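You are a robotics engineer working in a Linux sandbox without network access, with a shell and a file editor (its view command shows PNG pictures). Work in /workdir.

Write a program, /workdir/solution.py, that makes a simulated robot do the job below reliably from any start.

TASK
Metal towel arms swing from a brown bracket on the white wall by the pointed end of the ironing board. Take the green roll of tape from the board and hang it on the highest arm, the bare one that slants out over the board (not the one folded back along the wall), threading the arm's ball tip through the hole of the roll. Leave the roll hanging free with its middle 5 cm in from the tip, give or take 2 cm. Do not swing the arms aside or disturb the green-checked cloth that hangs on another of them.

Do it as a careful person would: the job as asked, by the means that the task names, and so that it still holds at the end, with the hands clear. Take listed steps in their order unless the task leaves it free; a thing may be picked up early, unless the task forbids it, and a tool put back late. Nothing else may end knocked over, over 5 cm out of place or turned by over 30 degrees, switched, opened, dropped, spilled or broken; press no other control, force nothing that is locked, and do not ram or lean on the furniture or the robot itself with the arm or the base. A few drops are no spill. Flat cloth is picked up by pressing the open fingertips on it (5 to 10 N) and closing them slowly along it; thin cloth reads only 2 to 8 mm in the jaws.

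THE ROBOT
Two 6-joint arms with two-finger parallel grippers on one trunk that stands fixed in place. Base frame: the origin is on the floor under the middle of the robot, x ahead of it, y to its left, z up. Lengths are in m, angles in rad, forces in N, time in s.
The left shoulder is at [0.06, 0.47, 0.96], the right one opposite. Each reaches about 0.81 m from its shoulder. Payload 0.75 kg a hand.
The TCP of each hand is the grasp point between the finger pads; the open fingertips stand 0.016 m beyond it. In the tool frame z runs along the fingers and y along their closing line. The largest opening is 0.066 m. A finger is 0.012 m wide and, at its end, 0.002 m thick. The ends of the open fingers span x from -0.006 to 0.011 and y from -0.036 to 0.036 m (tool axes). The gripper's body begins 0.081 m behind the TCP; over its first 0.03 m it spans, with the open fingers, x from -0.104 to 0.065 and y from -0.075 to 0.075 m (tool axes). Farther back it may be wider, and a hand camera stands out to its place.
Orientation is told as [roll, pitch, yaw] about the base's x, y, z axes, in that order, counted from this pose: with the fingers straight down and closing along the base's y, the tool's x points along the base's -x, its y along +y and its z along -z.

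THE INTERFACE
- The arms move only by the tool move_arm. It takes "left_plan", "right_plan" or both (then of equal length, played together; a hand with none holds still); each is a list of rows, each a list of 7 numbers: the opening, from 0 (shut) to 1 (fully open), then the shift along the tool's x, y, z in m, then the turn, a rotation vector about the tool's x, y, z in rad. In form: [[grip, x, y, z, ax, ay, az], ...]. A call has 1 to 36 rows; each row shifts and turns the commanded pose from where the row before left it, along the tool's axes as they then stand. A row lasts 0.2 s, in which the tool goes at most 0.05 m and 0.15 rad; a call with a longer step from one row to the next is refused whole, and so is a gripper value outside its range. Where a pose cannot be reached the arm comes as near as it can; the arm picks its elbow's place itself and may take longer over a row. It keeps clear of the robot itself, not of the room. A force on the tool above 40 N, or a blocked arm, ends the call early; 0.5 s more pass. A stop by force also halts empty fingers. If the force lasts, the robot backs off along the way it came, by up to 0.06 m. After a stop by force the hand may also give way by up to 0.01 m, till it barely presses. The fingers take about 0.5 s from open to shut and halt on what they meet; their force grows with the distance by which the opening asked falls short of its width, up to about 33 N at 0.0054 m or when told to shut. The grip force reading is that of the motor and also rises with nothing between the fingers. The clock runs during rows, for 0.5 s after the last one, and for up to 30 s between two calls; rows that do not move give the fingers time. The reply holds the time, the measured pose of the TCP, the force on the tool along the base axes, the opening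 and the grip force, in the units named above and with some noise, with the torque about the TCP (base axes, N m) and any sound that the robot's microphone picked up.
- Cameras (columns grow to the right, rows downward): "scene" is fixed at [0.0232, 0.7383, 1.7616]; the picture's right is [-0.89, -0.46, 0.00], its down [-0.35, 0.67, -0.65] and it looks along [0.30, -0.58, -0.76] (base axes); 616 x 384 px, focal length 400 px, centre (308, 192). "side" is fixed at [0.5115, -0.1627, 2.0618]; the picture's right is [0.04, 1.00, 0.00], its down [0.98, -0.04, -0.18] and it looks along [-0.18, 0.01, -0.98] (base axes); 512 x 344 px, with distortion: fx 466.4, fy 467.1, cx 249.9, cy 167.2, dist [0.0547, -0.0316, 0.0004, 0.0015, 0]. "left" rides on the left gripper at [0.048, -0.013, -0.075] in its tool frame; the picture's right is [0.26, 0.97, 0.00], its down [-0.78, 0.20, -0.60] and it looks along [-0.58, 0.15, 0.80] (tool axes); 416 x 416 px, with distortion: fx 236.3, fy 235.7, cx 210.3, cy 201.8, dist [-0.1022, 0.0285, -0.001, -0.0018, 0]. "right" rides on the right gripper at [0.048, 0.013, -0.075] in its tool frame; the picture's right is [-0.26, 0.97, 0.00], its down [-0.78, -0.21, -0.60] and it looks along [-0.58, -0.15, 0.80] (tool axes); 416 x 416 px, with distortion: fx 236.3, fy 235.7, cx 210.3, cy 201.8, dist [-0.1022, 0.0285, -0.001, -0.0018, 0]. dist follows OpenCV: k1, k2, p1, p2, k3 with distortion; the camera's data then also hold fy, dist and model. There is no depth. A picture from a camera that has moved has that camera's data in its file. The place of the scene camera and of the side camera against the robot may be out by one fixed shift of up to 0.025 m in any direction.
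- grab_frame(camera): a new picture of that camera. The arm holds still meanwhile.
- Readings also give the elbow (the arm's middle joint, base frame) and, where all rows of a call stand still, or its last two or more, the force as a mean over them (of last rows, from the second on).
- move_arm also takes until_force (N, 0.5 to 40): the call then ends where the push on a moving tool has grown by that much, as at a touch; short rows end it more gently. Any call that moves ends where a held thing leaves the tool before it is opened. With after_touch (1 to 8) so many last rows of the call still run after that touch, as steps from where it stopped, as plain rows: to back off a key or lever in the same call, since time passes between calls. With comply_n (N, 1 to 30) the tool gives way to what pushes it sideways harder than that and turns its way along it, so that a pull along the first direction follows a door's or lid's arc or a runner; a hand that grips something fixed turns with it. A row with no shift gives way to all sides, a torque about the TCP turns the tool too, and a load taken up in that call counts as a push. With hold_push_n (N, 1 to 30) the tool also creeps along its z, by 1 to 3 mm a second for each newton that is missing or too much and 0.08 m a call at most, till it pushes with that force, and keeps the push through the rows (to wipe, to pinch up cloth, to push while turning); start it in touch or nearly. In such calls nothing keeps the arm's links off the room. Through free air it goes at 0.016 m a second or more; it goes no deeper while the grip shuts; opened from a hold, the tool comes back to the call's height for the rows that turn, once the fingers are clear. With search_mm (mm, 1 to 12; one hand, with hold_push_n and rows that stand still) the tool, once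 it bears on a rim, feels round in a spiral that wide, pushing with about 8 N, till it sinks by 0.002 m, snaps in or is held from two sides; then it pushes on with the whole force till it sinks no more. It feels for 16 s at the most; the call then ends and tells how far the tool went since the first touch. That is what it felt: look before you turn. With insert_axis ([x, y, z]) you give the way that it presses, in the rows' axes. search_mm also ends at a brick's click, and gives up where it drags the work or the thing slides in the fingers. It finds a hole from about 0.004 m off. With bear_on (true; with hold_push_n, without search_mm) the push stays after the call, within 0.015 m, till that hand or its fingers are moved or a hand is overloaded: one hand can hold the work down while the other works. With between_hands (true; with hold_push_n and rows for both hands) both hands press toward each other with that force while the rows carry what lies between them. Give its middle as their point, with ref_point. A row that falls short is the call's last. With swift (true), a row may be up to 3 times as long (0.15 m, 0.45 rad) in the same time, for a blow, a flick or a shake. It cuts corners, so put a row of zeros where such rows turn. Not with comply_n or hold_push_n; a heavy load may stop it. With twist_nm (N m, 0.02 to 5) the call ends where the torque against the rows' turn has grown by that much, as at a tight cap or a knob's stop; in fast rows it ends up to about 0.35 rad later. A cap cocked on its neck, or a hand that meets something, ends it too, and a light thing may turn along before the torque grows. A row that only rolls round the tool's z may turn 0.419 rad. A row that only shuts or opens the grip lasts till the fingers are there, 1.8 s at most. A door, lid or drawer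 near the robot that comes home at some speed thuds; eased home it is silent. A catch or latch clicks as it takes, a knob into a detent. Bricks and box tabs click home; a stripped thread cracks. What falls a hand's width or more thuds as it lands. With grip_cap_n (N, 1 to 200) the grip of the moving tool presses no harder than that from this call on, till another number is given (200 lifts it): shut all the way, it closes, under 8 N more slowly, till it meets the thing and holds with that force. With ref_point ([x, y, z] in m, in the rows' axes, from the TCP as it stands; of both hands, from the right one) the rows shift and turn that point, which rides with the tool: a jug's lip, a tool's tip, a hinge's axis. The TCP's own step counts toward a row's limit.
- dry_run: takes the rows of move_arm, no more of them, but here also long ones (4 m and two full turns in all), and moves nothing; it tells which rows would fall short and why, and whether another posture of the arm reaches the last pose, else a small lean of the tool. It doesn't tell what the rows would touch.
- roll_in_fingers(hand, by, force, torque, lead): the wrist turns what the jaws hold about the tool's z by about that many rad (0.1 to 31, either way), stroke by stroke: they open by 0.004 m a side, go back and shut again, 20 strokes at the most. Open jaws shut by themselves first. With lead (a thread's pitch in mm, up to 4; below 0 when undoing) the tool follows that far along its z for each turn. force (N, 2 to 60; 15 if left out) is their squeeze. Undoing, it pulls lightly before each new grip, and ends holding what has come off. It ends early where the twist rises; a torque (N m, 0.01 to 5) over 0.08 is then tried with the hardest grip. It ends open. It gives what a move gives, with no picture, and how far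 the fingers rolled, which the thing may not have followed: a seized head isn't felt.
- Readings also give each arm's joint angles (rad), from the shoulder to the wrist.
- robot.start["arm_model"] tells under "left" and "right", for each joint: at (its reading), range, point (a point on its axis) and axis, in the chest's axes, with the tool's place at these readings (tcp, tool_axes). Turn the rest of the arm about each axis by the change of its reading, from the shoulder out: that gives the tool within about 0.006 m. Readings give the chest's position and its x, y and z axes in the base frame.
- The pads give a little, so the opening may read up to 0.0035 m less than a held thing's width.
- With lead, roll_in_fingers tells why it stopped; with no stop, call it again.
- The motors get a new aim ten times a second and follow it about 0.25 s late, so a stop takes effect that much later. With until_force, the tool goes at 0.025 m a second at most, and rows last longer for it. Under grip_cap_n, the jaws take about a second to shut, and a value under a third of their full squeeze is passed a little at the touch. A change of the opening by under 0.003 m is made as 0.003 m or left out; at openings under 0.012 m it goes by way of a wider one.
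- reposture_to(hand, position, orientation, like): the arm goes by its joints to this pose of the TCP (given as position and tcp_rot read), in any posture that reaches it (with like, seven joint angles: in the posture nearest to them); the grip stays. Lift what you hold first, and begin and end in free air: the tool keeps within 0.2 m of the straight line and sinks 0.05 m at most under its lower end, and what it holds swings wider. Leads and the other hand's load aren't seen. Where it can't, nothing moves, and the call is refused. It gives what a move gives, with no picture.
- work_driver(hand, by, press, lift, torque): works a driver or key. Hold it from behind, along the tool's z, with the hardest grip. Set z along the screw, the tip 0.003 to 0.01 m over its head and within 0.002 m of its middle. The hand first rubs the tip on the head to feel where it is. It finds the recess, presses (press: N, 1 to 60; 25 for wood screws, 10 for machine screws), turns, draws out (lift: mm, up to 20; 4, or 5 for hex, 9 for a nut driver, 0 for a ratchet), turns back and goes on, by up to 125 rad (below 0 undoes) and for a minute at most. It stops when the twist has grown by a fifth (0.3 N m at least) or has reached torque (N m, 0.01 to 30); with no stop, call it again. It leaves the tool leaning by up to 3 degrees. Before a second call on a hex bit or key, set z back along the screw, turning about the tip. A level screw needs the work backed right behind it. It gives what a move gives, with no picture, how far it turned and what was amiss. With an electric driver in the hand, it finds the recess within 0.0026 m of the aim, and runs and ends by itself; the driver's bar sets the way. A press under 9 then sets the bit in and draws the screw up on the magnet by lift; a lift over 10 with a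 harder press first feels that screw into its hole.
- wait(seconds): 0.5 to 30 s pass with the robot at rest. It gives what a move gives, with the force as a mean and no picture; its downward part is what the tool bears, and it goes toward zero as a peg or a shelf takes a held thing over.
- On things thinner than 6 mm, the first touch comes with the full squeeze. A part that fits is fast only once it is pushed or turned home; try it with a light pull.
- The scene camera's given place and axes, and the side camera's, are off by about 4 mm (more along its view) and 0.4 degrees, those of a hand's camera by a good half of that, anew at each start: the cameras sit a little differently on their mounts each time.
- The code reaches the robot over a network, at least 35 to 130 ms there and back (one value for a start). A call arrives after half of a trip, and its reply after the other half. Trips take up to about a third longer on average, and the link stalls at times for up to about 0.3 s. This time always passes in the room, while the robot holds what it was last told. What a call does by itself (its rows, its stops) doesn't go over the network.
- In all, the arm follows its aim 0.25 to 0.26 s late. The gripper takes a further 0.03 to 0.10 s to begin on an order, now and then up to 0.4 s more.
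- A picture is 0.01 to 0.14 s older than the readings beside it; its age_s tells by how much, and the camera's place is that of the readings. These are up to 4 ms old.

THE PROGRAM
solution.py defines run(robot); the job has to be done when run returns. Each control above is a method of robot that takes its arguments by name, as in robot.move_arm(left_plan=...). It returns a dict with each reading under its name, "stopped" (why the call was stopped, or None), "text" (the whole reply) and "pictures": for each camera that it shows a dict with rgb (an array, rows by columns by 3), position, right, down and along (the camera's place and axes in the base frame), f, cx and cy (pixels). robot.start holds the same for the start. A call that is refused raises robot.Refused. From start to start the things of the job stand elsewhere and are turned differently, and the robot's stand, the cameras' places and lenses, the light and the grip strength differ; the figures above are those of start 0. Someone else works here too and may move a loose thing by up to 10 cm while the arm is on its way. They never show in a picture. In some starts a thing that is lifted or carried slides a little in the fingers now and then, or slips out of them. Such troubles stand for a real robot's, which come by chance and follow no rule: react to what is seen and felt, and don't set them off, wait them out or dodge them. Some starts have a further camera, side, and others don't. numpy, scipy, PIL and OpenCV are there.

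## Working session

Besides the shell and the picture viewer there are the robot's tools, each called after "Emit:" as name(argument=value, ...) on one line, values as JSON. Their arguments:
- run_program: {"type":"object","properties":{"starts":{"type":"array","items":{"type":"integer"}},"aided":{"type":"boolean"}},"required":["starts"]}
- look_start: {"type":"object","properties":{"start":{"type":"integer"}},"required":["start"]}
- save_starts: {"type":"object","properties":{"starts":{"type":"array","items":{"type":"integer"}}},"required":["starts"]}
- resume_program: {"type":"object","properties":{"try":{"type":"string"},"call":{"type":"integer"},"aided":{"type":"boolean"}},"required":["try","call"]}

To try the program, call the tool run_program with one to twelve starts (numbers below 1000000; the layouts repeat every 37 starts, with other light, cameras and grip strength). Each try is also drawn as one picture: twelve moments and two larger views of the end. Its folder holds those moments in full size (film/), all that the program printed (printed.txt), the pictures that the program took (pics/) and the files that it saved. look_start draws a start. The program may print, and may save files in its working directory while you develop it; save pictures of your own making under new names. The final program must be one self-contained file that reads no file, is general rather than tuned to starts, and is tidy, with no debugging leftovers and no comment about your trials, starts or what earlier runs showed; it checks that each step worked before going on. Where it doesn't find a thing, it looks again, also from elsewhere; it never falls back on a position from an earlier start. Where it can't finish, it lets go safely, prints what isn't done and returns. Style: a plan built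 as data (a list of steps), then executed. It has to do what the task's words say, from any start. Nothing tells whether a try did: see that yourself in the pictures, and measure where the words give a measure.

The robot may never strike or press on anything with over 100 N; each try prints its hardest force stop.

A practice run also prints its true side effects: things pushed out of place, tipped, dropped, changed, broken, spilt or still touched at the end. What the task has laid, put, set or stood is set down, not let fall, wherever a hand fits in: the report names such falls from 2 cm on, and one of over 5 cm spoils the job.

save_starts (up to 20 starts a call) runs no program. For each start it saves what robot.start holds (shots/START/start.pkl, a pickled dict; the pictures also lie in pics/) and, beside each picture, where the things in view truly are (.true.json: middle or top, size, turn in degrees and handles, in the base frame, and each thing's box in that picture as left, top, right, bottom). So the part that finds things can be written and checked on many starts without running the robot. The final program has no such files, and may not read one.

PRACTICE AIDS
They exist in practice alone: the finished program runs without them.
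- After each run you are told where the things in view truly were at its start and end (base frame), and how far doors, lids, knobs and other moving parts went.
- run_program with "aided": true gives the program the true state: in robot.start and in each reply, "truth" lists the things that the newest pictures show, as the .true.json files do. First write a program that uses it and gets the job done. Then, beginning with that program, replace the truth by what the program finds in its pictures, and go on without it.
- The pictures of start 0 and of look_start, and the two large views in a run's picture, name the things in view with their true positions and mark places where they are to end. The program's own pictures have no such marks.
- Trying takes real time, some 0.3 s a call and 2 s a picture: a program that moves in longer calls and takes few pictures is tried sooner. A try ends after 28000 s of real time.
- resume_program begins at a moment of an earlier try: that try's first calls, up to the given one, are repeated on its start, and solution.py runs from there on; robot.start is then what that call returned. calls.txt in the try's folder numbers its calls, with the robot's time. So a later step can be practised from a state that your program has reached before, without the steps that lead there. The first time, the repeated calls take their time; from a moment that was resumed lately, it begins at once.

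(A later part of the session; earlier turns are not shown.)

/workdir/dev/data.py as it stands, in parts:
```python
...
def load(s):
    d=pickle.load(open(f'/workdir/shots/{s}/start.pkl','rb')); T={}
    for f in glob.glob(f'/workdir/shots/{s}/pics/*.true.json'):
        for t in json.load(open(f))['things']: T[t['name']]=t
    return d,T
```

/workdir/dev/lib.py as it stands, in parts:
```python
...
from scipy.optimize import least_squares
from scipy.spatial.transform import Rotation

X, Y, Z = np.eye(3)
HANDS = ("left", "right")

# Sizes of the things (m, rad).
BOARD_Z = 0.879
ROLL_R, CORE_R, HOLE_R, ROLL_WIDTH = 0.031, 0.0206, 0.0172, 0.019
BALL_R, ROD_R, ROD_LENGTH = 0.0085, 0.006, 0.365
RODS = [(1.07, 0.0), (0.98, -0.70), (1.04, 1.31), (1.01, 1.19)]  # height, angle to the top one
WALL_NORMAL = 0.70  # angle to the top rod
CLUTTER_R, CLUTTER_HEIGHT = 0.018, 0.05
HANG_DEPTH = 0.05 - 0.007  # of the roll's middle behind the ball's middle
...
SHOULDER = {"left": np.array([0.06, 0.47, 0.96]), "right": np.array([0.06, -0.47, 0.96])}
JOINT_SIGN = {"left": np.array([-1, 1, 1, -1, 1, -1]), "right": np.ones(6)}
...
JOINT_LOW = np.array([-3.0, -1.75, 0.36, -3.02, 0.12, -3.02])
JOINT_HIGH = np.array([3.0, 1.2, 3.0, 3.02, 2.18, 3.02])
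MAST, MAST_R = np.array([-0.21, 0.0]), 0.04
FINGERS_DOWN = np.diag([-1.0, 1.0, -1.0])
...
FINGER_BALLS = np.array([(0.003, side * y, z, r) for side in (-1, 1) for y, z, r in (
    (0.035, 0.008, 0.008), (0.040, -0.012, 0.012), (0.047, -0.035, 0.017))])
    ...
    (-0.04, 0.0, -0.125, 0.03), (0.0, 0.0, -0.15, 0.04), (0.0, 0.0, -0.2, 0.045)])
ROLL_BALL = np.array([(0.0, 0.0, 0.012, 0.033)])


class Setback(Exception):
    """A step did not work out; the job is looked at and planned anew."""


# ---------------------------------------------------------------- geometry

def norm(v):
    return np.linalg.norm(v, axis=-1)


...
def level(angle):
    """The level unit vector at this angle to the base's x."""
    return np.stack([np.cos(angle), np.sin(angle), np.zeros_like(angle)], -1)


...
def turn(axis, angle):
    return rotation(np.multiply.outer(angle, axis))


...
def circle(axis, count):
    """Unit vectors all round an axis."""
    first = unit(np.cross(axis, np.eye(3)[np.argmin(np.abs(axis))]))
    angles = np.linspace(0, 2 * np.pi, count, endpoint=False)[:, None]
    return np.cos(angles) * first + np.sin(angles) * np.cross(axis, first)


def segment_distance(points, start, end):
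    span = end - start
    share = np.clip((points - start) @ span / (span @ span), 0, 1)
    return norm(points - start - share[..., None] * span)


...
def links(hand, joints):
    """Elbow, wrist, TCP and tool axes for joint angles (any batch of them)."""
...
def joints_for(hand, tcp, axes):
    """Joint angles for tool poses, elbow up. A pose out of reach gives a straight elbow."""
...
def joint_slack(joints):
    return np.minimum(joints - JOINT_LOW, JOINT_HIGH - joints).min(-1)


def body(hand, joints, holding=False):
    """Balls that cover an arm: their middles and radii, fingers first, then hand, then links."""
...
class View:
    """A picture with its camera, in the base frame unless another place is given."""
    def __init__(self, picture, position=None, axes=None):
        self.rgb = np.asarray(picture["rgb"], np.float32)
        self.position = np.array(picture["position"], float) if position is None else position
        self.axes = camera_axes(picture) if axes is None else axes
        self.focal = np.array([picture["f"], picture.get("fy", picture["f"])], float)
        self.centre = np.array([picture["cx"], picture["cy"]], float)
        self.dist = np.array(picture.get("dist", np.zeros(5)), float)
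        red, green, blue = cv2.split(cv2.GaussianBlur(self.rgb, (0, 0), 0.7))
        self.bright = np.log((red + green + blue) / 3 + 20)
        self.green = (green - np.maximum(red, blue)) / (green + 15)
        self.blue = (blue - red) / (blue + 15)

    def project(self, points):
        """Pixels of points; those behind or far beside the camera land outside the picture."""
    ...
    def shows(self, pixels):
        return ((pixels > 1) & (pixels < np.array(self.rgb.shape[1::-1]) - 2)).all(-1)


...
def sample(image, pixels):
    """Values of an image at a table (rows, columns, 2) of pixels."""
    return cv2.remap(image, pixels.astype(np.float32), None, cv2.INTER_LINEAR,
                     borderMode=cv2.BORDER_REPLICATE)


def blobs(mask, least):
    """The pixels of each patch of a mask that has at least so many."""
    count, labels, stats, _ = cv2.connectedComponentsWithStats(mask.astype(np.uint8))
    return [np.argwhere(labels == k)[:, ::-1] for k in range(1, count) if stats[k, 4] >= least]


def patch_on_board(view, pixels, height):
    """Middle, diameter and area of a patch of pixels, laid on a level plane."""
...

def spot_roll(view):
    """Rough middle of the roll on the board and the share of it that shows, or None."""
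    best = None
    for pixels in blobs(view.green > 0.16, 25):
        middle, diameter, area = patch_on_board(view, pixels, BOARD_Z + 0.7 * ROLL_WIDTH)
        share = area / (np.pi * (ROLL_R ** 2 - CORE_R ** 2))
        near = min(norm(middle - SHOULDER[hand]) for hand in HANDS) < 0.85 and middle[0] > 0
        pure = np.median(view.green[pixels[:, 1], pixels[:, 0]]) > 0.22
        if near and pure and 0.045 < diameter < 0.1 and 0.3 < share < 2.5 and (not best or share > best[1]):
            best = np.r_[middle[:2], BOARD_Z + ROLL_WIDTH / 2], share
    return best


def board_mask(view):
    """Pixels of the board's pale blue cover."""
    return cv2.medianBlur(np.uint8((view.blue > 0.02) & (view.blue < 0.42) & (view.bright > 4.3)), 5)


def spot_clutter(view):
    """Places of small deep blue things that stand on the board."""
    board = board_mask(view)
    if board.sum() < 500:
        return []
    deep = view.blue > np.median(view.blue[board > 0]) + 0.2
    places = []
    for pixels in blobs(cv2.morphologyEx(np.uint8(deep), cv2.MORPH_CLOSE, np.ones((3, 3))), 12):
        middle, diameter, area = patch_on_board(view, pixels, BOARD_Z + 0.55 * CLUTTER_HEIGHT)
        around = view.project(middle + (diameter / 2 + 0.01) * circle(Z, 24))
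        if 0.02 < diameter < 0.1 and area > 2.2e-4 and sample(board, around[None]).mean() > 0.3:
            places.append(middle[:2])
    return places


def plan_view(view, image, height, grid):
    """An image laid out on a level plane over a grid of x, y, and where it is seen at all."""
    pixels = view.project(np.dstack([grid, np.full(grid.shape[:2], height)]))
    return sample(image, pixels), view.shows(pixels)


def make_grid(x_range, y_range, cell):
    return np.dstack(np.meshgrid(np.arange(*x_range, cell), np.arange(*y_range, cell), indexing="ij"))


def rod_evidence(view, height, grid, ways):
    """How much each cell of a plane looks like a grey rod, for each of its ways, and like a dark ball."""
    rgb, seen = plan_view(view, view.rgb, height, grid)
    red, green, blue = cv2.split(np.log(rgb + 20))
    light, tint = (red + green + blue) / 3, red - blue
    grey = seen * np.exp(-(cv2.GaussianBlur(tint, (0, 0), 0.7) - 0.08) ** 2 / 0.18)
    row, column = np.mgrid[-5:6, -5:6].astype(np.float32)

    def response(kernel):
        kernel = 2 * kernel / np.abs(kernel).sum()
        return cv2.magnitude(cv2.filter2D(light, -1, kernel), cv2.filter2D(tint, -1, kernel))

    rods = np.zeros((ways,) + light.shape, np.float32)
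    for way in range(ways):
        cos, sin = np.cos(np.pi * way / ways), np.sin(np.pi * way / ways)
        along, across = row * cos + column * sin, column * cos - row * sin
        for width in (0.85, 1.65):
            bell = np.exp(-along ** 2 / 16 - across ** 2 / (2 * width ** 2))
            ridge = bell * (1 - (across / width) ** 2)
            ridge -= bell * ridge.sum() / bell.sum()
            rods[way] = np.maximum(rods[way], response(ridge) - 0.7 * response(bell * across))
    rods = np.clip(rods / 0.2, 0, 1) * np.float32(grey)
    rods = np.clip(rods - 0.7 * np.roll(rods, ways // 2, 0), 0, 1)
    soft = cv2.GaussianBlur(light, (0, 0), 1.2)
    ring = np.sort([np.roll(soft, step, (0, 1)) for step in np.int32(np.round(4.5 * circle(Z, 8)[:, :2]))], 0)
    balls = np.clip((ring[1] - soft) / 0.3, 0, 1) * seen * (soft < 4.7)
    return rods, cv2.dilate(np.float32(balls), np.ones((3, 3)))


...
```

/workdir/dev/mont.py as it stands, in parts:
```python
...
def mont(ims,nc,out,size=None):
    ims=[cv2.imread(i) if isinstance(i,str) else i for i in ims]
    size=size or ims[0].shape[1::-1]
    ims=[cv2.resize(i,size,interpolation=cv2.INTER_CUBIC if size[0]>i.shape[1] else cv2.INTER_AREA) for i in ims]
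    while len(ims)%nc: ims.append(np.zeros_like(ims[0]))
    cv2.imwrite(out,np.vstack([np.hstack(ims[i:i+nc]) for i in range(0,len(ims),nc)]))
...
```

View /workdir/v.png

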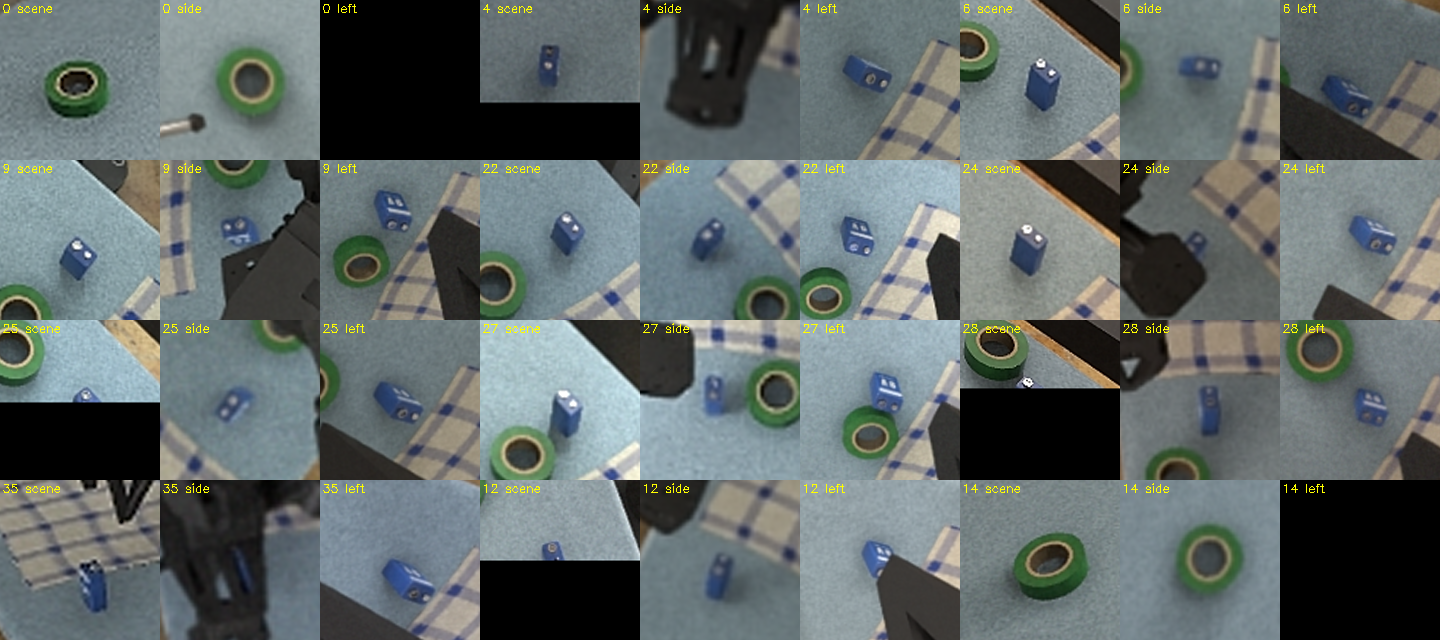

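```bash
cd /workdir/dev; python3 - <<'E'
s=open('b_vision.py').read()
s=s.replace("self.blue = (blue - red) / (blue + 15)","self.blue = (blue - np.maximum(red, green)) / (blue + 15)\n        self.cool = (blue - red) / (blue + 15)")
s=s.replace("view.green > 0.16, 25","view.green > 0.12, 25").replace("pixels[:, 0]]) > 0.22","pixels[:, 0]]) > 0.17")
a=s.index("def board_mask"); b=s.index("def plan_view")
s=s[:a]+'''def board_mask(view, roll):
    """Pixels that look like the board's pale blue cover round the roll."""
    around = view.project(roll + np.linspace(0.045, 0.1, 6)[:, None, None] * circle(Z, 40))
    images = (view.bright, view.blue, view.cool)
    bright, blue, cool = (sample(image, around) for image in images)
    cover = view.shows(around) & (bright > 4.3) & (cool > -0.06)
    if cover.sum() < 20:
        return np.zeros(view.bright.shape, np.uint8)
    alike = [np.abs(cv2.blur(image, (3, 3)) - np.median(values[cover])) < tolerance
             for image, values, tolerance in zip(images, (bright, blue, cool), (0.45, 0.05, 0.08))]
    return cv2.medianBlur(np.uint8(np.all(alike, 0)), 3)


def spot_clutter(view, roll):
    """Places of small deep blue things that stand on the board."""
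    board = board_mask(view, roll)
    if board.sum() < 300:
        return []
    deep = np.uint8(view.blue > np.median(view.blue[board > 0]) + 0.09)
    places = []
    for pixels in blobs(cv2.morphologyEx(deep, cv2.MORPH_CLOSE, np.ones((3, 3))), 12):
        middle, diameter, area = patch_on_board(view, pixels, BOARD_Z + 0.55 * CLUTTER_HEIGHT)
        around = view.project(middle + (diameter / 2 + 0.008) * circle(Z, 24))
        if 0.018 < diameter < 0.1 and area > 2e-4 and sample(board, around[None]).mean() > 0.25:
            places.append(middle[:2])
    return places


'''+s[b:]
open('b_vision.py','w').write(s)
E
cat a_base.py b_vision.py > lib.py
cat > t_vis.py <<'E'
from lib import *; from data import load
import sys,time
from multiprocessing import Pool
cv2.setNumThreads(1)
def f(s):
    d,T=load(s); line='%2d'%s; bat=T.get('block battery'); roll=np.array(T['insulating tape']['centre'])
    for cam in ('scene','side','left','right'):
        v=View(d['pictures'][cam]); r=spot_roll(v); c=spot_clutter(v,roll)
        line+=' | '+('%4.0f %4.0f s%.1f'%(*((r[0]-roll)[:2]*1000),r[1]) if r else ' '*14)
        line+=' %-12s'%(' '.join('(%.0f %.0f)'%tuple((p-(bat['centre'][:2] if bat else 0))*1000) for p in c))
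    return line
with Pool(2) as p:
    for l in p.imap(f,range(40)): print(l)
E
python3 t_vis.py
```

```text
 0 |   -5   14 s1.6 (441 245)    |    1    9 s1.2 (448 235)    |                             |                            
 1 |   14    7 s1.1 (20 8)       |    3   -3 s1.3 (8 -8)       |  -28    8 s1.3 (-39 -9)     |                            
 2 |    2   -7 s1.6 (-2 -6)      |    3  -10 s1.2 (0 -14)      |    2   -4 s1.1 (3 -8)       |   16  -15 s0.8             
 3 |   16    6 s1.2 (19 7)       |    5   -5 s1.2 (5 -9)       |                             |                            
 4 |    9  -12 s1.2 (12 -11)     |    5  -11 s1.4              |   -5  -18 s1.5 (-1 -16)     |                            
 5 |    9   -4 s1.3 (12 -13)     |    7    1 s1.3 (3 -5)       |   12  -10 s1.2 (12 -9)      |  254 -977 s0.5             
 6 |    3    5 s1.4 (4 10)       |  -12   -2 s1.3 (-11 -4)     |   17   -7 s1.1 (18 -6)      |                            
 7 |  -10   11 s1.5              |  -10   -5 s1.1 (-10 -7)     |  -19  -17 s1.4              |                            
 8 |   -5    8 s1.2 (-2 11)      |  -16   -3 s1.3 (-15 -4)     |    7  -11 s1.6              |                            
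 9 |   13    9 s1.1 (16 9)       |    8   -2 s1.3 (7 -2)       |  -35  -23 s1.3 (-29 -22)    |                            
10 |   -8    3 s1.2              |  -12   -2 s1.4              |  -21   -3 s1.2 (-27 -9)     |                            
11 |   -5    5 s1.4 (474 289)    |  -13   -3 s1.4 (461 276)    |                             |                            
12 |    5    2 s1.1 (5 -7)       |    4  -15 s1.3 (8 -21)      |   -0    1 s1.4 (1 -9)       |                            
13 |    3   -8 s1.2 (2 -10)      |   -3   -8 s1.2 (2 -10)      |   -1   -5 s1.2 (-12 -3)     |   -3  -19 s0.7             
14 |   -5   14 s1.6 (646 381)    |   -4    8 s1.1 (653 382)    |                             |                            
15 |  -14   14 s1.1              |  -10    8 s1.4 (-12 5)      |   -5    7 s1.4 (-11 0)      |                            
16 |   -2   -6 s1.3              |  -25   -6 s0.5              |  -15   -2 s1.2 (-16 -7)     |                            
17 |   -8    1 s1.2 (-5 0)       |   -5   -1 s1.3 (-5 -5)      |  -17  -13 s1.3 (-19 -19)    |                            
18 |   -2   13 s1.4 (644 334)    |  -13    7 s1.2 (627 327)    |                             |  -31   -9 s0.8             
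19 |    8   13 s1.3 (13 18)      |                             |  -18    7 s1.1 (-25 4)      |                            
20 |   -9    5 s1.3 (-1 7)       |  -10   -1 s1.2 (-7 -4)      |   11    3 s1.5 (7 -2)       |                            
21 |    4   11 s1.6 (4 7)        |    4   11 s1.3 (6 7)        |    4   -3 s1.2 (2 -9)       |   -1  -21 s0.5             
22 |  -11   -1 s1.1 (-8 1)       |  -10   -7 s1.1 (-11 -10)    |    1  -30 s1.4 (0 -23)      |                            
23 |   10    3 s1.1 (13 2)       |   12    7 s1.2 (14 5)       |  -14  -12 s1.5 (-6 -11)     |  174 -947 s0.5             
24 |   15    2 s1.2 (19 4)       |    1  -14 s1.3 (2 -8)       |   -3   11 s1.3 (-7 7)       |  -38  -27 s0.7             
25 |    2   12 s1.1              |    5   12 s0.6 (1 5)        |    3   -2 s1.3 (2 -3)       |                            
26 |   17   -3 s1.0 (21 -4)      |   13  -10 s1.2 (15 -12)     |    7  -29 s1.6 (13 -16)     |                            
27 |    5   15 s1.2 (10 17)      |   -7    5 s1.3 (-6 4)       |  -14   -0 s1.3 (-10 1)      |  283 -1050 s0.7             
28 |   11   -2 s1.4              |    8  -12 s1.4 (7 -14)      |    3   14 s1.1 (5 11)       |                            
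29 | -224  676 s0.9              |   -4    3 s1.3 (-1 -0)      |   -7   17 s1.6 (-13 4)      |                            
30 |    6    4 s1.0 (9 6)        |   -9   -4 s1.3 (-13 -6)     |    0   -2 s1.5 (3 -7)       |  125 -940 s0.6             
31 |   -6    5 s1.2 (-4 4)       |   -7   -5 s1.4 (-10 -10)    |    4   12 s1.4 (-15 6)      |                            
32 |   19    3 s1.3 (21 3)       |   16    0 s1.0 (17 -2)      |   21  -18 s1.7 (13 -19)     |                            
33 |   -1    5 s1.5              |   10   -7 s1.2 (448 320)    |                             |                            
34 |   -8    2 s1.3              |  -11    3 s1.3 (-11 0)      |   -0   50 s0.5              |                            
35 |  -12  -47 s1.9 (-13 -59)    |    3  -10 s1.4 (-0 -14)     |    9    8 s1.5 (17 17)      |                            
36 |  -13   19 s1.2 (-13 20)     |   -9    1 s1.1 (-9 -0)      |                             |                            
37 |    7    5 s1.2              |    9    0 s1.1 (12 -2)      |    1   25 s1.7              |                            
38 |   -4   18 s1.1 (-2 17)      |  -12    1 s1.4 (-9 -1)      |  -25    9 s1.6 (-26 -2)     |                            
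39 |   -4   -9 s1.2 (-5 -11)     |  -12   -6 s1.3 (-10 -10)    |    2   -5 s1.2              |   21  -20 s1.0             
```

```bash
cd /workdir/dev; python3 - <<'E'
s=open('b_vision.py').read()
a=s.index("def spot_roll"); b=s.index("def spot_clutter")
s=s[:a]+'''def spot_roll(view):
    """Rough middle of the roll on the board and the share of it that shows, or None."""
    best = None
    for pixels in blobs(view.green > 0.12, 25):
        middle, diameter, area = patch_on_board(view, pixels, BOARD_Z + 0.7 * ROLL_WIDTH)
        share = area / (np.pi * (ROLL_R ** 2 - CORE_R ** 2))
        near = min(norm(middle - SHOULDER[hand]) for hand in HANDS) < 0.85 and middle[0] > 0.15
        pure = np.median(view.green[pixels[:, 1], pixels[:, 0]]) > 0.17
        if not (near and pure and 0.045 < diameter < 0.1 and 0.3 < share < 2.5):
            continue
        if cover_round(view, middle)[1].mean() > 0.2 and (not best or share > best[1]):
            best = np.r_[middle[:2], BOARD_Z + ROLL_WIDTH / 2], share
    return best


def cover_round(view, place):
    """Pixels round a place on the board, and which of them show the board's pale blue cover."""
    pixels = view.project(place + np.linspace(0.045, 0.08, 6)[:, None, None] * circle(Z, 40))
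    pale_blue = (sample(view.bright, pixels) > 4.2) & (sample(view.cool, pixels) > -0.06)
    return pixels, view.shows(pixels) & pale_blue


def board_mask(view, roll):
    """Pixels that look like the board's cover round the roll."""
    around, cover = cover_round(view, roll)
    if cover.sum() < 20:
        return np.zeros(view.bright.shape, np.uint8)
    alike = [np.abs(cv2.blur(image, (3, 3)) - np.median(sample(image, around)[cover])) < tolerance
             for image, tolerance in ((view.bright, 0.45), (view.blue, 0.05), (view.cool, 0.08))]
    return cv2.medianBlur(np.uint8(np.all(alike, 0)), 3)


'''+s[b:]
open('b_vision.py','w').write(s)
E
cat a_base.py b_vision.py > lib.py; python3 t_vis.py | cut -c1-130 | awk 'NR==6||NR==24||NR==28||NR==30||NR==31||NR==35||NR==25'
cat > t_bm.py <<'E'
from lib import *; from data import load; from mont import mont
ims=[]
for s in (29,35,3,24,21,23):
    d,T=load(s); roll=np.array(T['insulating tape']['centre'])
    v=View(d['pictures']['scene']); im=d['pictures']['scene']['rgb'][...,::-1].copy()
    m=board_mask(v,roll); cs,_=cv2.findContours(m,cv2.RETR_LIST,cv2.CHAIN_APPROX_NONE); cv2.drawContours(im,cs,-1,(0,0,255)); ims.append(im)
mont(ims,2,'../v.png',(616,384))
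E
python3 t_bm.py
```

```text
 5 |    9   -4 s1.3 (12 -13)     |    7    1 s1.3 (3 -5)       |   12  -10 s1.2 (12 -9)      |  -23  -27 s0.4             
23 |   10    3 s1.1 (13 2)       |   12    7 s1.2 (14 5)       |  -14  -12 s1.5 (-6 -11)     |                            
24 |   15    2 s1.2 (19 4)       |    1  -14 s1.3 (2 -8)       |   -3   11 s1.3 (-7 7)       |  -38  -27 s0.7             
27 |    5   15 s1.2 (10 17)      |   -7    5 s1.3 (-6 4)       |  -14   -0 s1.3 (-10 1)      |                            
29 |   -9   -7 s0.9              |   -4    3 s1.3 (-1 -0)      |   -7   17 s1.6 (-13 4)      |                            
30 |    6    4 s1.0 (9 6)        |   -9   -4 s1.3 (-13 -6)     |    0   -2 s1.5 (3 -7)       |                            
34 |   -8    2 s1.3              |  -11    3 s1.3 (-11 0)      |                             |                            
```

View /workdir/v.png

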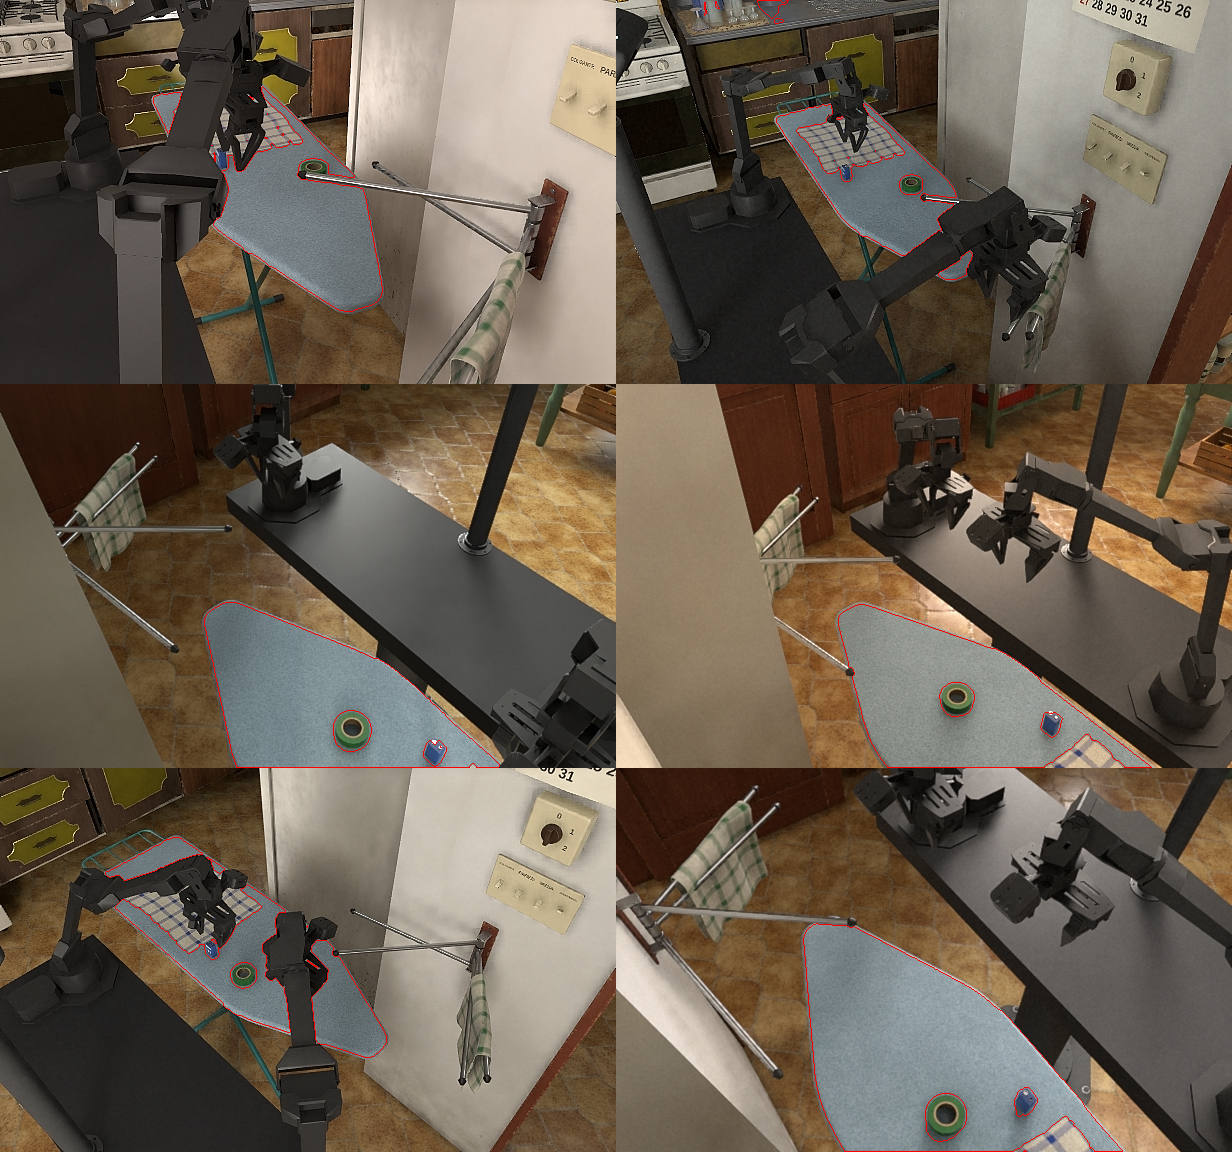

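```bash
cd /workdir/dev; cat > c_plan.py <<'E'
# ---------------------------------------------------------------- planning

@dataclass
class Hold:
    """How a hand stands to the roll. The frame's z runs along the roll's axis, away from the
    hand, and its y along the closing line; the hand leans from there toward the frame's -x."""
    hand: str
    lean: float
    frame: np.ndarray

    @property
    def axes(self):
        return self.frame @ turn(Y, self.lean)

    def joints(self, target, stations):
        """Joint angles that put the grip point at stations (in the frame's axes) from a target."""
        axes = self.axes[..., None, :, :]
        places = target[..., None, :] + np.asarray(stations) @ np.swapaxes(self.frame, -1, -2)
        return joints_for(self.hand, places - axes @ GRIP_POINT, axes)


@dataclass
class Room:
    """What is known of the places of the things."""
    hinge: np.ndarray = None
    heading: float = None
    roll: np.ndarray = None
    clutter: list = field(default_factory=list)
    free_spots: np.ndarray = None

    @property
    def ball(self):
        return self.hinge + ROD_LENGTH * level(self.heading)

    def add_clutter(self, places):
        self.clutter = [old for old in self.clutter if all(norm(old - new) > 0.045 for new in places)] + places

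    def bars(self, at_rod):
        """Ends and radii, with a margin, of bars that cover the things to keep clear of."""
        bars = [(np.r_[MAST, 0.8], np.r_[MAST, 2.0], MAST_R + 0.02)]
        bars += [(shoulder - 0.12 * Z, shoulder - 0.02 * Z, 0.06) for shoulder in SHOULDER.values()]
        bars += [(np.r_[place, BOARD_Z], np.r_[place, BOARD_Z + CLUTTER_HEIGHT - 0.008], CLUTTER_R + 0.002)
                 for place in self.clutter]
        if self.hinge is not None:
            for height, angle in RODS[at_rod:]:
                root = self.hinge + (height - RODS[0][0]) * Z
                bars.append((root, root + ROD_LENGTH * level(self.heading + angle), BALL_R + 0.025))
            for drop in CLOTH_DROPS:
                ends = [root - drop * Z + reach * level(self.heading + angle) for reach in CLOTH_SPAN]
                bars.append((*ends, 0.055))
        return bars

    def clearance(self, hand, joints, holding=False, at_board=False, at_rod=False):
        """Least spare distance of an arm from the room; the work that it is at is left out."""
        middles, radii = body(hand, joints, holding)
        gaps = middles[..., 2] - BOARD_Z - 0.012
        if at_board:
            gaps[..., :len(FINGER_BALLS)] = np.inf
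        for start, end, radius in self.bars(at_rod):
            gaps = np.minimum(gaps, segment_distance(middles, start, end) - radius)
        if self.hinge is not None:
            out = (middles - self.hinge) @ level(self.heading + WALL_NORMAL)
            beyond = (middles - self.hinge) @ level(self.heading + WALL_NORMAL - np.pi / 2) - WALL_CORNER
            gaps = np.minimum(gaps, out - 0.015 + np.clip(beyond, 0, WALL_RECESS))
        return (gaps - radii).min(-1)

    def merit(self, hand, joints, **work):
        """How well an arm can pass through rows of joint angles: 0 to 2, or -inf if it cannot."""
        slack = joint_slack(joints).min(-1)
        gap = self.clearance(hand, joints, **work).min(-1)
        steady = np.abs(np.diff(joints, axis=-2)).max((-1, -2), initial=0) < 1.2
        score = np.sqrt(np.clip(slack / 0.4, 0, 1)) + np.sqrt(np.clip(gap / 0.03, 0, 1))
        return np.where((slack > 0) & (gap > 0) & steady, score, -np.inf)


def distance_to(hand, joints, balls, holding=False):
    """Least distance of an arm from a set of balls (middles, radii)."""
    middles, radii = body(hand, joints, holding)
    gaps = cdist(middles.reshape(-1, 3), balls[0]) - balls[1]
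    return (gaps.min(-1).reshape(middles.shape[:-1]) - radii).min(-1)


def best_on_board(room, hand, lean, place, near=None):
    """Merit and hold for taking the roll from a place on the board, or laying it there."""
    frames = turn(Z, np.radians(np.arange(0, 360, 7.5))) @ FINGERS_DOWN
    joints = Hold(hand, lean, frames).joints(place, BOARD_STATIONS)
    merits = room.merit(hand, joints, at_board=True)
    if near is not None:
        merits -= 0.04 * np.abs(joints[:, 0] - near).sum(-1)
    return merits.max(), Hold(hand, lean, frames[merits.argmax()])


def best_on_rod(room, hand, lean):
    """Merit and hold for hanging the roll; a level closing line lets it go most gently."""
    inward = -level(room.heading)
    spins = np.radians(np.arange(0, 360, 10.0))
    frames = np.column_stack([Z, np.cross(inward, Z), inward]) @ turn(Z, spins)
    joints = Hold(hand, lean, frames).joints(room.ball, ROD_STATIONS)
    merits = room.merit(hand, joints, at_rod=True) + 0.3 * np.abs(np.cos(spins))
    return merits.max(), Hold(hand, lean, frames[merits.argmax()])


def best_holds(room, hangs, place):
    """Merit, pick and hang of the best way from a place on the board to one of the hangs."""
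    options = [(-np.inf, None, None)]
    for merit, hang in hangs:
        near = hang.joints(room.ball, ROD_STATIONS)[0]
        pick_merit, pick = best_on_board(room, hang.hand, hang.lean, place, near)
        options.append((merit + pick_merit - 2 * abs(hang.lean - BEST_LEAN), pick, hang))
    return max(options, key=lambda option: option[0])


def best_relay(room, hands, hangs):
    """Pick, hold and spot for moving the roll to where a hand that reaches the rod can take it."""
    picks = [best_on_board(room, hand, lean, room.roll) for hand in hands for lean in LEANS]
    picks = sorted((pick for pick in picks if pick[0] > -np.inf), key=lambda pick: -pick[0])[:2]
    options = [(-np.inf, None, None, None)]
    for spot in room.free_spots:
        onward = best_holds(room, hangs, spot)[0]
        for merit, pick in picks if onward > -np.inf else []:
            lay_merit, lay = best_on_board(room, pick.hand, pick.lean, spot)
            options.append((merit + lay_merit + onward - norm(spot - room.roll), pick, lay, spot))
    return max(options, key=lambda option: option[0])[1:]


def rest_postures(swings):
    """Joint angles of an arm drawn back over its own base, fingers down."""
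    return np.array([(swing, shoulder, elbow, 0, min(np.pi - shoulder - elbow, 2.0), 0) for swing in swings
                     for shoulder, elbow in ((-0.25, 1.6), (-0.55, 1.8), (-0.75, 1.7))])


def best_rest(room, hand, joints, other_path):
    """Where an idle arm is out of the other one's way, or None if it already is."""
    middles, radii = body(OTHER[hand], other_path, holding=True)
    swept = middles.reshape(-1, 3), np.tile(radii, len(other_path))
    if distance_to(hand, joints, swept) > 0.08:
        return None
    postures = rest_postures(np.linspace(-1.6, 1.6, 17))
    spare = np.minimum(room.clearance(hand, postures), distance_to(hand, postures, swept) - 0.08)
    return postures[(np.minimum(spare, 0.04) - 0.01 * np.abs(postures - joints).sum(-1)).argmax()]


def between(corners, count):
    """A path through corners (the last axis but one), with so many steps from each to the next."""
    shares = np.linspace(0, 1, count + 1)[1:, None]
    steps = corners[..., :-1, None, :] + shares * np.diff(corners, axis=-2)[..., None, :]
    return steps.reshape(corners.shape[:-2] + (-1, corners.shape[-1]))


def find_route(room, hand, start, goal, other_balls, holding):
    """Corners of a short path by the joints that keeps clear of the room and the other arm."""
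    def spare(joints):
        return np.minimum(room.clearance(hand, joints, holding),
                          distance_to(hand, joints, other_balls, holding) - 0.025)

    allowed = min(spare(np.array([start, goal])).min(), 0) - 0.002
    chance = np.random.default_rng(0)
    best = start + np.linspace(0, 1, 5)[:, None] * (goal - start)
    for spread in (0.05, 0.15, 0.4, 0.4, 0.25, 0.25, 0.15, 0.15, 0.1, 0.1, 0.05, 0.05) * 2:
        routes = np.repeat(best[None], 40, 0)
        bends = chance.normal(0, spread, (39, 1, 6)) + chance.normal(0, spread / 2, (39, 3, 6))
        routes[1:, 1:-1] = np.clip(best[1:-1] + bends * (chance.random((39, 1, 6)) < 0.6), JOINT_LOW, JOINT_HIGH)
        paths = between(routes, 10)
        gaps = spare(paths)
        strides = norm(np.diff(links(hand, paths)[2], axis=1)) + 0.05 * norm(np.diff(paths, axis=1))
        crowding = np.clip(0.03 - gaps[:, 1:], 0, None) / 0.015
        costs = (strides * (1 + crowding ** 2)).sum(1) + 30 * np.clip(allowed - gaps.min(1), 0, None)
        best = routes[costs.argmin()]
        if gaps[costs.argmin()].min() > 0.03:
            break
    if spare(between(best, 30)).min() < allowed - 0.005:
        raise Setback(f"no free way for the {hand} arm")
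    return best[1:]

E
python3 - <<'E'
s=open('a_base.py').read()
s=s.replace("from scipy.spatial.transform","from scipy.spatial.distance import cdist\nfrom scipy.spatial.transform")
s=s.replace('HANDS = ("left", "right")\n','HANDS = ("left", "right")\nOTHER = {"left": "right", "right": "left"}\n')
s=s.replace("WALL_NORMAL = 0.70  # angle to the top rod\n","CLOTH_SPAN, CLOTH_DROPS = (0.08, 0.31), (0.03, 0.09, 0.15)  # on the last of the rods\nWALL_NORMAL = 0.70  # angle to the top rod\nWALL_CORNER, WALL_RECESS = 0.38, 0.05\n")
s=s.replace("ROLL_BALL = np.array([(0.0, 0.0, 0.012, 0.033)])\n",'''ROLL_BALL = np.array([(0.0, 0.0, 0.012, 0.033)])

# The ways of the hand. Stations are places of the grip point, from the roll or from the ball.
GRIP_POINT = np.array([0.0035, 0.0, 0.0115])
LEANS, BEST_LEAN = np.radians([14, 22, 30, 37]), np.radians(25)
ASIDE = -0.025
BOARD_STATIONS = [(0, 0, -0.11), (ASIDE, 0, -0.045), (ASIDE, 0, 0), (0, 0, 0), (0, 0, -0.045)]
ROD_STATIONS = [(0, 0, -0.13), (0, 0, -0.06), (0, 0, HANG_DEPTH), (ASIDE, 0, HANG_DEPTH), (ASIDE, 0, -0.06)]
''')
open('a_base.py','w').write(s)
s=open('b_vision.py').read()
s=s.replace("def rod_evidence",'''def spot_free_places(view, roll):
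    """Places on the board with bare cover all round, where the roll can be laid."""
    cell = 0.01
    grid = make_grid((0.1, 0.9), (-0.6, 0.6), cell)
    board, seen = plan_view(view, board_mask(view, roll), BOARD_Z, grid)
    room = cell * cv2.distanceTransform(np.uint8(np.pad(board * seen, 1)), cv2.DIST_L2, 5)[1:-1, 1:-1]
    places = grid[::4, ::4][room[::4, ::4] > ROLL_R + 0.04]
    return np.c_[places, np.full(len(places), BOARD_Z + ROLL_WIDTH / 2)]


def rod_evidence''')
open('b_vision.py','w').write(s)
E
cat a_base.py b_vision.py c_plan.py > lib.py
cat > rooms.py <<'E'
from lib import *; from data import load
PIV={15:(0.719,-0.22),28:(0.719,-0.22),20:(0.819,-0.22)}
def room_of(s):
    d,T=load(s); a=T.get('top towel arm'); roll=np.array(T['insulating tape']['centre'])
    if a: v=np.array(a['handles'][0])-a['pivot']; r=Room(np.array(a['pivot'],float),np.arctan2(v[1],v[0]),roll)
    else: r=Room(np.r_[PIV[s],1.07],np.radians(140),roll)
    for cam in ('left','scene','side'): r.add_clutter(spot_clutter(View(d['pictures'][cam]),roll))
    r.free_spots=spot_free_places(View(d['pictures']['scene']),roll)
    q={h:np.delete(d[h+'_joint angles'],2)*JOINT_SIGN[h] for h in HANDS}
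    return r,q
E
cat > t_plan.py <<'E'
from rooms import *
import time
from multiprocessing import Pool
cv2.setNumThreads(1); np.set_printoptions(precision=2,suppress=True,linewidth=200)
def f(s):
    r,q=room_of(s); t=time.time(); line='%2d'%s
    hangs=[best_on_rod(r,h,l) for h in HANDS for l in LEANS]
    line+=' '+' '.join('%3.1f'%max(m,0) for m,_ in hangs)
    hangs=[x for x in hangs if x[0]>-np.inf]
    m,pick,hang=best_holds(r,hangs,r.roll)
    if pick is None:
        pick,lay,spot=best_relay(r,HANDS,hangs); return line+' relay %s %s %d %.1fs'%(pick and pick.hand,spot,len(r.free_spots),time.time()-t)
    h=hang.hand; qh=hang.joints(r.ball,ROD_STATIONS); qp=pick.joints(r.roll,BOARD_STATIONS)
    line+=' | %.2f %s %2.0f up%5.2f %s %s'%(m,h[0],np.degrees(hang.lean),hang.frame[2,0],qh[2],qp[3])
    path=between(np.vstack([q[h],qh[0],qp[0],qp,qh[1:]]),5); o=OTHER[h]
    rest=best_rest(r,o,q[o],path); line+=' rest %s'%(None if rest is None else rest[:2])
    try:
        if rest is not None: find_route(r,o,q[o],rest,body(h,q[h]),False); q[o]=rest
        for a,b,hold in ((q[h],qh[0],False),(qh[1],qp[0],False),(qp[0],qh[1],True)):
            R=find_route(r,h,a,b,body(o,q[o]),hold); P=between(np.vstack([a,R]),10)
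            line+=' %2.0f/%.2f'%(1000*r.clearance(h,P,hold).min(),norm(np.diff(links(h,P)[2],axis=0)).sum())
    except Setback as e: line+=' '+str(e)
    return line+' %.1fs'%(time.time()-t)
with Pool(2) as p:
    for l in p.imap(f,range(37)): print(l)
E
OMP_NUM_THREADS=1 python3 t_plan.py
```

```text
 0 2.2 2.2 2.0 1.9 1.9 2.1 2.2 2.2 | 2.98 l 30 up-0.94 [-1.1   0.75  0.7   0.31  0.64 -0.75] [-0.73  0.82  0.92  0.21  0.91  2.72] rest [ 0.4  -0.25] 31/0.81 22/0.29 -9/0.36 1.4s
 1 2.2 2.2 2.3 2.3 0.0 1.5 1.9 2.0 | 3.93 l 22 up-0.94 [-1.05  0.51  1.22  1.1   0.52 -0.86] [-0.27  0.4   1.61 -0.35  0.88 -2.18] rest [ 1.2  -0.25] 32/0.20 23/0.31 -8/0.35 2.1s
 2 2.2 2.2 2.1 2.0 1.8 2.0 2.2 2.2 | 3.95 l 22 up-0.98 [-1.07  0.67  0.93  0.85  0.56 -0.76] [-0.71  0.37  1.66 -0.43  1.03 -1.67] rest [ 1.4  -0.25] 30/0.13 28/0.18 -8/0.21 2.6s
 3 0.0 0.0 0.0 0.0 2.1 2.2 2.3 2.3 relay left [0.38 0.08 0.89] 14 0.3s
 4 2.3 2.3 2.3 2.3 0.0 1.6 1.9 2.1 | 3.96 l 22 up-0.94 [-1.14  0.42  1.35  1.23  0.58 -1.02] [ 0.    0.3   1.78 -0.37  0.82 -2.13] rest [ 1.4  -0.25] 32/0.33 20/0.44 -8/0.47 2.1s
 5 2.3 2.3 2.3 2.3 0.0 1.6 1.9 2.1 | 4.00 l 22 up-0.94 [-1.14  0.42  1.35  1.23  0.58 -1.02] [-0.49  0.24  1.87 -0.45  0.99 -1.55] rest [ 1.4  -0.25] 31/0.15 26/0.22 -8/0.25 2.0s
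 6 2.3 2.3 2.3 2.3 0.0 1.6 1.9 2.1 | 3.95 l 22 up-0.94 [-1.14  0.42  1.35  1.23  0.58 -1.02] [-0.62  0.12  2.05  0.42  1.11  1.13] rest None 32/0.18 28/0.33 -8/0.36 1.4s
 7 2.3 2.3 2.3 2.3 0.0 0.0 0.0 0.0 | 4.01 l 22 up-0.98 [-0.84  0.36  1.44 -1.22  0.57  1.59] [-0.5   0.49  1.47  0.24  0.86  2.51] rest None 31/0.15 29/0.25 -8/0.26 1.3s
 8 2.2 2.2 2.3 2.3 0.0 1.5 1.9 2.0 | 3.94 l 22 up-0.94 [-1.05  0.51  1.22  1.1   0.52 -0.86] [-0.08  0.39  1.63 -0.43  1.13 -1.46] rest None 32/0.18 24/0.37 -8/0.41 1.4s
 9 2.3 2.3 2.3 2.3 0.0 1.6 1.9 2.1 | 3.82 l 22 up-0.94 [-1.14  0.42  1.35  1.23  0.58 -1.02] [-0.17  0.6   1.27 -0.31  1.5  -0.9 ] rest [ 1.4  -0.25] 32/0.18 16/0.36 -8/0.39 2.1s
10 2.3 2.3 2.3 2.3 0.0 1.6 1.9 2.1 | 3.97 l 22 up-0.94 [-1.14  0.42  1.35  1.23  0.58 -1.02] [-0.52  0.24  1.86 -0.19  1.38 -0.45] rest None 32/0.18 30/0.28 -8/0.30 1.4s
11 2.2 2.2 2.1 2.0 1.8 2.0 2.2 2.2 | 2.98 l 37 up 0.34 [-0.81  0.75  1.2  -2.39  0.77  0.59] [-0.52  0.78  1.04  0.35  0.74  2.56] rest [ 1.   -0.25] 30/0.70 25/0.34 -9/0.36 2.2s
12 2.3 2.3 2.3 2.3 0.0 1.6 1.9 2.1 | 3.88 l 22 up-0.94 [-1.14  0.42  1.35  1.23  0.58 -1.02] [-0.53  0.57  1.33 -0.36  1.4  -1.1 ] rest [ 1.4  -0.25] 31/0.12 21/0.20 -8/0.25 1.5s
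13 2.3 2.3 2.3 2.3 0.0 1.6 1.9 2.1 | 3.95 l 22 up-0.94 [-1.14  0.42  1.35  1.23  0.58 -1.02] [-1.06  0.14  2.01  0.46  0.99  1.44] rest [ 1.4  -0.25] 31/0.12 31/0.20 -8/0.21 1.4s
14 2.2 2.2 2.2 2.1 0.0 0.0 0.0 0.0 | 3.19 l 37 up-0.77 [-0.78  0.66  0.88 -0.43  0.57  1.3 ] [-0.45  0.81  0.98  0.38  0.79  2.49] rest [ 1.   -0.25] 31/0.66 25/0.24 -9/0.25 1.9s
15 2.2 2.2 2.3 2.3 0.0 0.0 0.0 1.6 | 3.93 l 22 up-0.87 [-1.02  0.37  1.45  1.35  0.51 -0.95] [-0.05  0.21  1.92 -0.33  0.72 -2.33] rest None 32/0.26 28/0.36 -8/0.39 1.3s
16 2.3 2.3 2.3 2.3 0.0 1.6 1.9 2.1 | 3.94 l 22 up-0.94 [-1.14  0.42  1.35  1.23  0.58 -1.02] [-0.91  0.2   1.93  0.46  0.96  1.58] rest [ 1.4  -0.25] 32/0.17 30/0.21 -8/0.22 1.5s
17 2.2 2.2 2.3 2.3 0.0 0.0 0.0 1.6 | 3.92 l 22 up-0.87 [-1.02  0.37  1.45  1.35  0.51 -0.95] [-0.28  0.35  1.69 -0.43  0.98 -1.77] rest None 32/0.14 28/0.25 -8/0.28 1.4s
18 1.8 1.9 1.7 1.3 0.0 0.0 0.0 0.0 | 3.10 l 30 up 0.77 [-0.83  1.03  0.79 -2.71  0.71 -1.22] [-0.51  0.75  1.05  0.32  0.9   2.49] rest None 27/0.65 25/0.27 -9/0.27 2.2s
19 2.3 2.3 2.3 2.3 0.0 1.6 1.9 2.1 | 4.02 l 22 up-0.94 [-1.14  0.42  1.35  1.23  0.58 -1.02] [-0.56  0.07  2.11 -0.44  1.05 -1.23] rest [ 1.4  -0.25] 32/0.17 28/0.25 -8/0.26 2.2s
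20 2.1 2.1 2.2 2.1 0.0 0.0 0.0 0.0 | 3.84 l 30 up-0.87 [-0.88  0.65  0.91  0.74  0.64 -0.26] [-0.33  0.28  1.86 -0.5   0.62 -2.2 ] rest None 32/0.18 30/0.22 -9/0.23 1.4s
21 1.7 1.3 1.6 1.3 2.1 2.2 2.2 2.2 | 3.66 r 30 up-0.94 [ 0.92  0.5   1.14 -1.09  1.41  1.97] [1.   0.78 0.99 0.27 0.91 2.58] rest [-0.8  -0.25] 26/0.16 25/0.21 -9/0.21 2.6s
22 2.2 2.2 2.3 2.3 0.0 1.5 1.9 2.0 | 3.92 l 22 up-0.94 [-1.05  0.51  1.22  1.1   0.52 -0.86] [-0.25  0.46  1.52 -0.41  1.2  -1.4 ] rest [ 1.2  -0.25] 32/0.18 24/0.30 -8/0.34 2.0s
23 1.7 1.3 1.6 1.3 2.1 2.2 2.2 2.2 | 3.12 l 30 up 0.34 [-0.84  1.03  0.65 -2.24  0.45  0.35] [-0.79  0.66  1.22  0.55  1.24  1.52] rest [ 0.6  -0.25] 29/0.23 27/0.29 -9/0.31 2.1s
24 2.2 2.3 2.3 2.2 1.7 1.9 2.1 2.2 | 3.97 l 22 up-0.98 [-1.16  0.57  1.1   1.02  0.59 -0.96] [-0.52  0.36  1.68 -0.39  0.9  -2.01] rest [ 0.6  -0.25] 31/0.20 27/0.25 -8/0.30 2.0s
25 2.3 2.3 2.3 2.3 0.0 1.6 1.9 2.1 | 3.95 l 22 up-0.94 [-1.14  0.42  1.35  1.23  0.58 -1.02] [-0.76  0.12  2.04  0.44  1.07  1.23] rest [ 1.4  -0.25] 32/0.17 30/0.29 -8/0.30 1.8s
26 2.3 2.3 2.3 2.3 0.0 1.6 1.9 2.1 | 3.91 l 22 up-0.94 [-1.14  0.42  1.35  1.23  0.58 -1.02] [-0.33  0.5   1.45 -0.27  0.89 -2.41] rest [ 1.4  -0.25] 32/0.19 16/0.33 -8/0.37 1.9s
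27 2.2 2.2 2.3 2.3 0.0 1.5 1.9 2.0 | 3.87 l 22 up-0.94 [-1.05  0.51  1.22  1.1   0.52 -0.86] [-0.27  0.53  1.4  -0.31  1.46 -0.86] rest [ 1.2  -0.25] 32/0.18 24/0.30 -8/0.33 2.0s
28 2.2 2.2 2.3 2.3 0.0 0.0 0.0 1.6 | 3.93 l 30 up-0.94 [-1.01  0.39  1.32  0.87  0.59 -0.64] [-0.88  0.06  2.18  0.58  1.1   1.03] rest None 32/0.23 32/0.27 -9/0.27 0.8s
29 2.2 2.3 2.3 2.2 1.7 1.9 2.1 2.2 | 3.92 l 22 up-0.98 [-1.16  0.57  1.1   1.02  0.59 -0.96] [-0.4   0.49  1.47 -0.24  0.86 -2.5 ] rest [ 0.6  -0.25] 30/0.14 26/0.35 -8/0.38 2.1s
30 2.2 2.2 2.3 2.3 0.0 0.0 0.0 1.6 | 3.90 l 22 up-0.87 [-1.02  0.37  1.45  1.35  0.51 -0.95] [-0.25  0.42  1.59 -0.4   0.98 -1.88] rest [ 1.   -0.25] 32/0.15 24/0.27 -8/0.31 2.1s
31 2.1 2.1 2.2 2.1 0.0 0.0 0.0 0.0 | 3.84 l 30 up-0.87 [-0.88  0.65  0.91  0.74  0.64 -0.25] [-0.37  0.33  1.77 -0.62  1.   -1.48] rest [ 1.   -0.25] 32/0.22 30/0.21 -9/0.21 1.5s
32 2.2 2.3 2.3 2.2 1.7 1.9 2.1 2.2 | 3.92 l 22 up-0.98 [-1.16  0.57  1.1   1.02  0.59 -0.96] [-0.45  0.49  1.46 -0.32  0.92 -2.26] rest [ 0.6  -0.25] 31/0.15 24/0.31 -8/0.34 1.5s
33 2.3 2.3 2.3 2.3 0.0 1.6 1.9 2.1 | 3.85 l 22 up-0.94 [-1.14  0.42  1.35  1.23  0.58 -1.02] [-0.4   0.67  1.14 -0.3   1.06 -2.25] rest [ 1.4  -0.25] 32/0.76 20/0.32 -8/0.34 1.4s
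34 2.2 2.2 2.3 2.3 0.0 1.5 1.9 2.0 | 3.86 l 22 up-0.94 [-1.05  0.51  1.22  1.1   0.52 -0.86] [-0.25  0.57  1.32 -0.24  0.93 -2.5 ] rest None 32/0.79 20/0.35 -8/0.38 1.4s
35 2.3 2.3 2.3 2.3 0.0 1.6 1.9 2.1 | 3.96 l 22 up-0.94 [-1.14  0.42  1.35  1.23  0.58 -1.02] [-0.33  0.34  1.72 -0.3   0.79 -2.37] rest None 32/0.17 24/0.32 -8/0.36 1.4s
36 2.2 2.2 2.0 1.9 1.9 2.1 2.2 2.2 | 3.89 l 22 up-0.98 [-1.15  0.73  0.82  0.73  0.55 -0.98] [-0.37  0.35  1.7  -0.28  0.78 -2.42] rest [ 1.6  -0.25] 31/0.88 26/0.39 -8/0.41 1.4s
```

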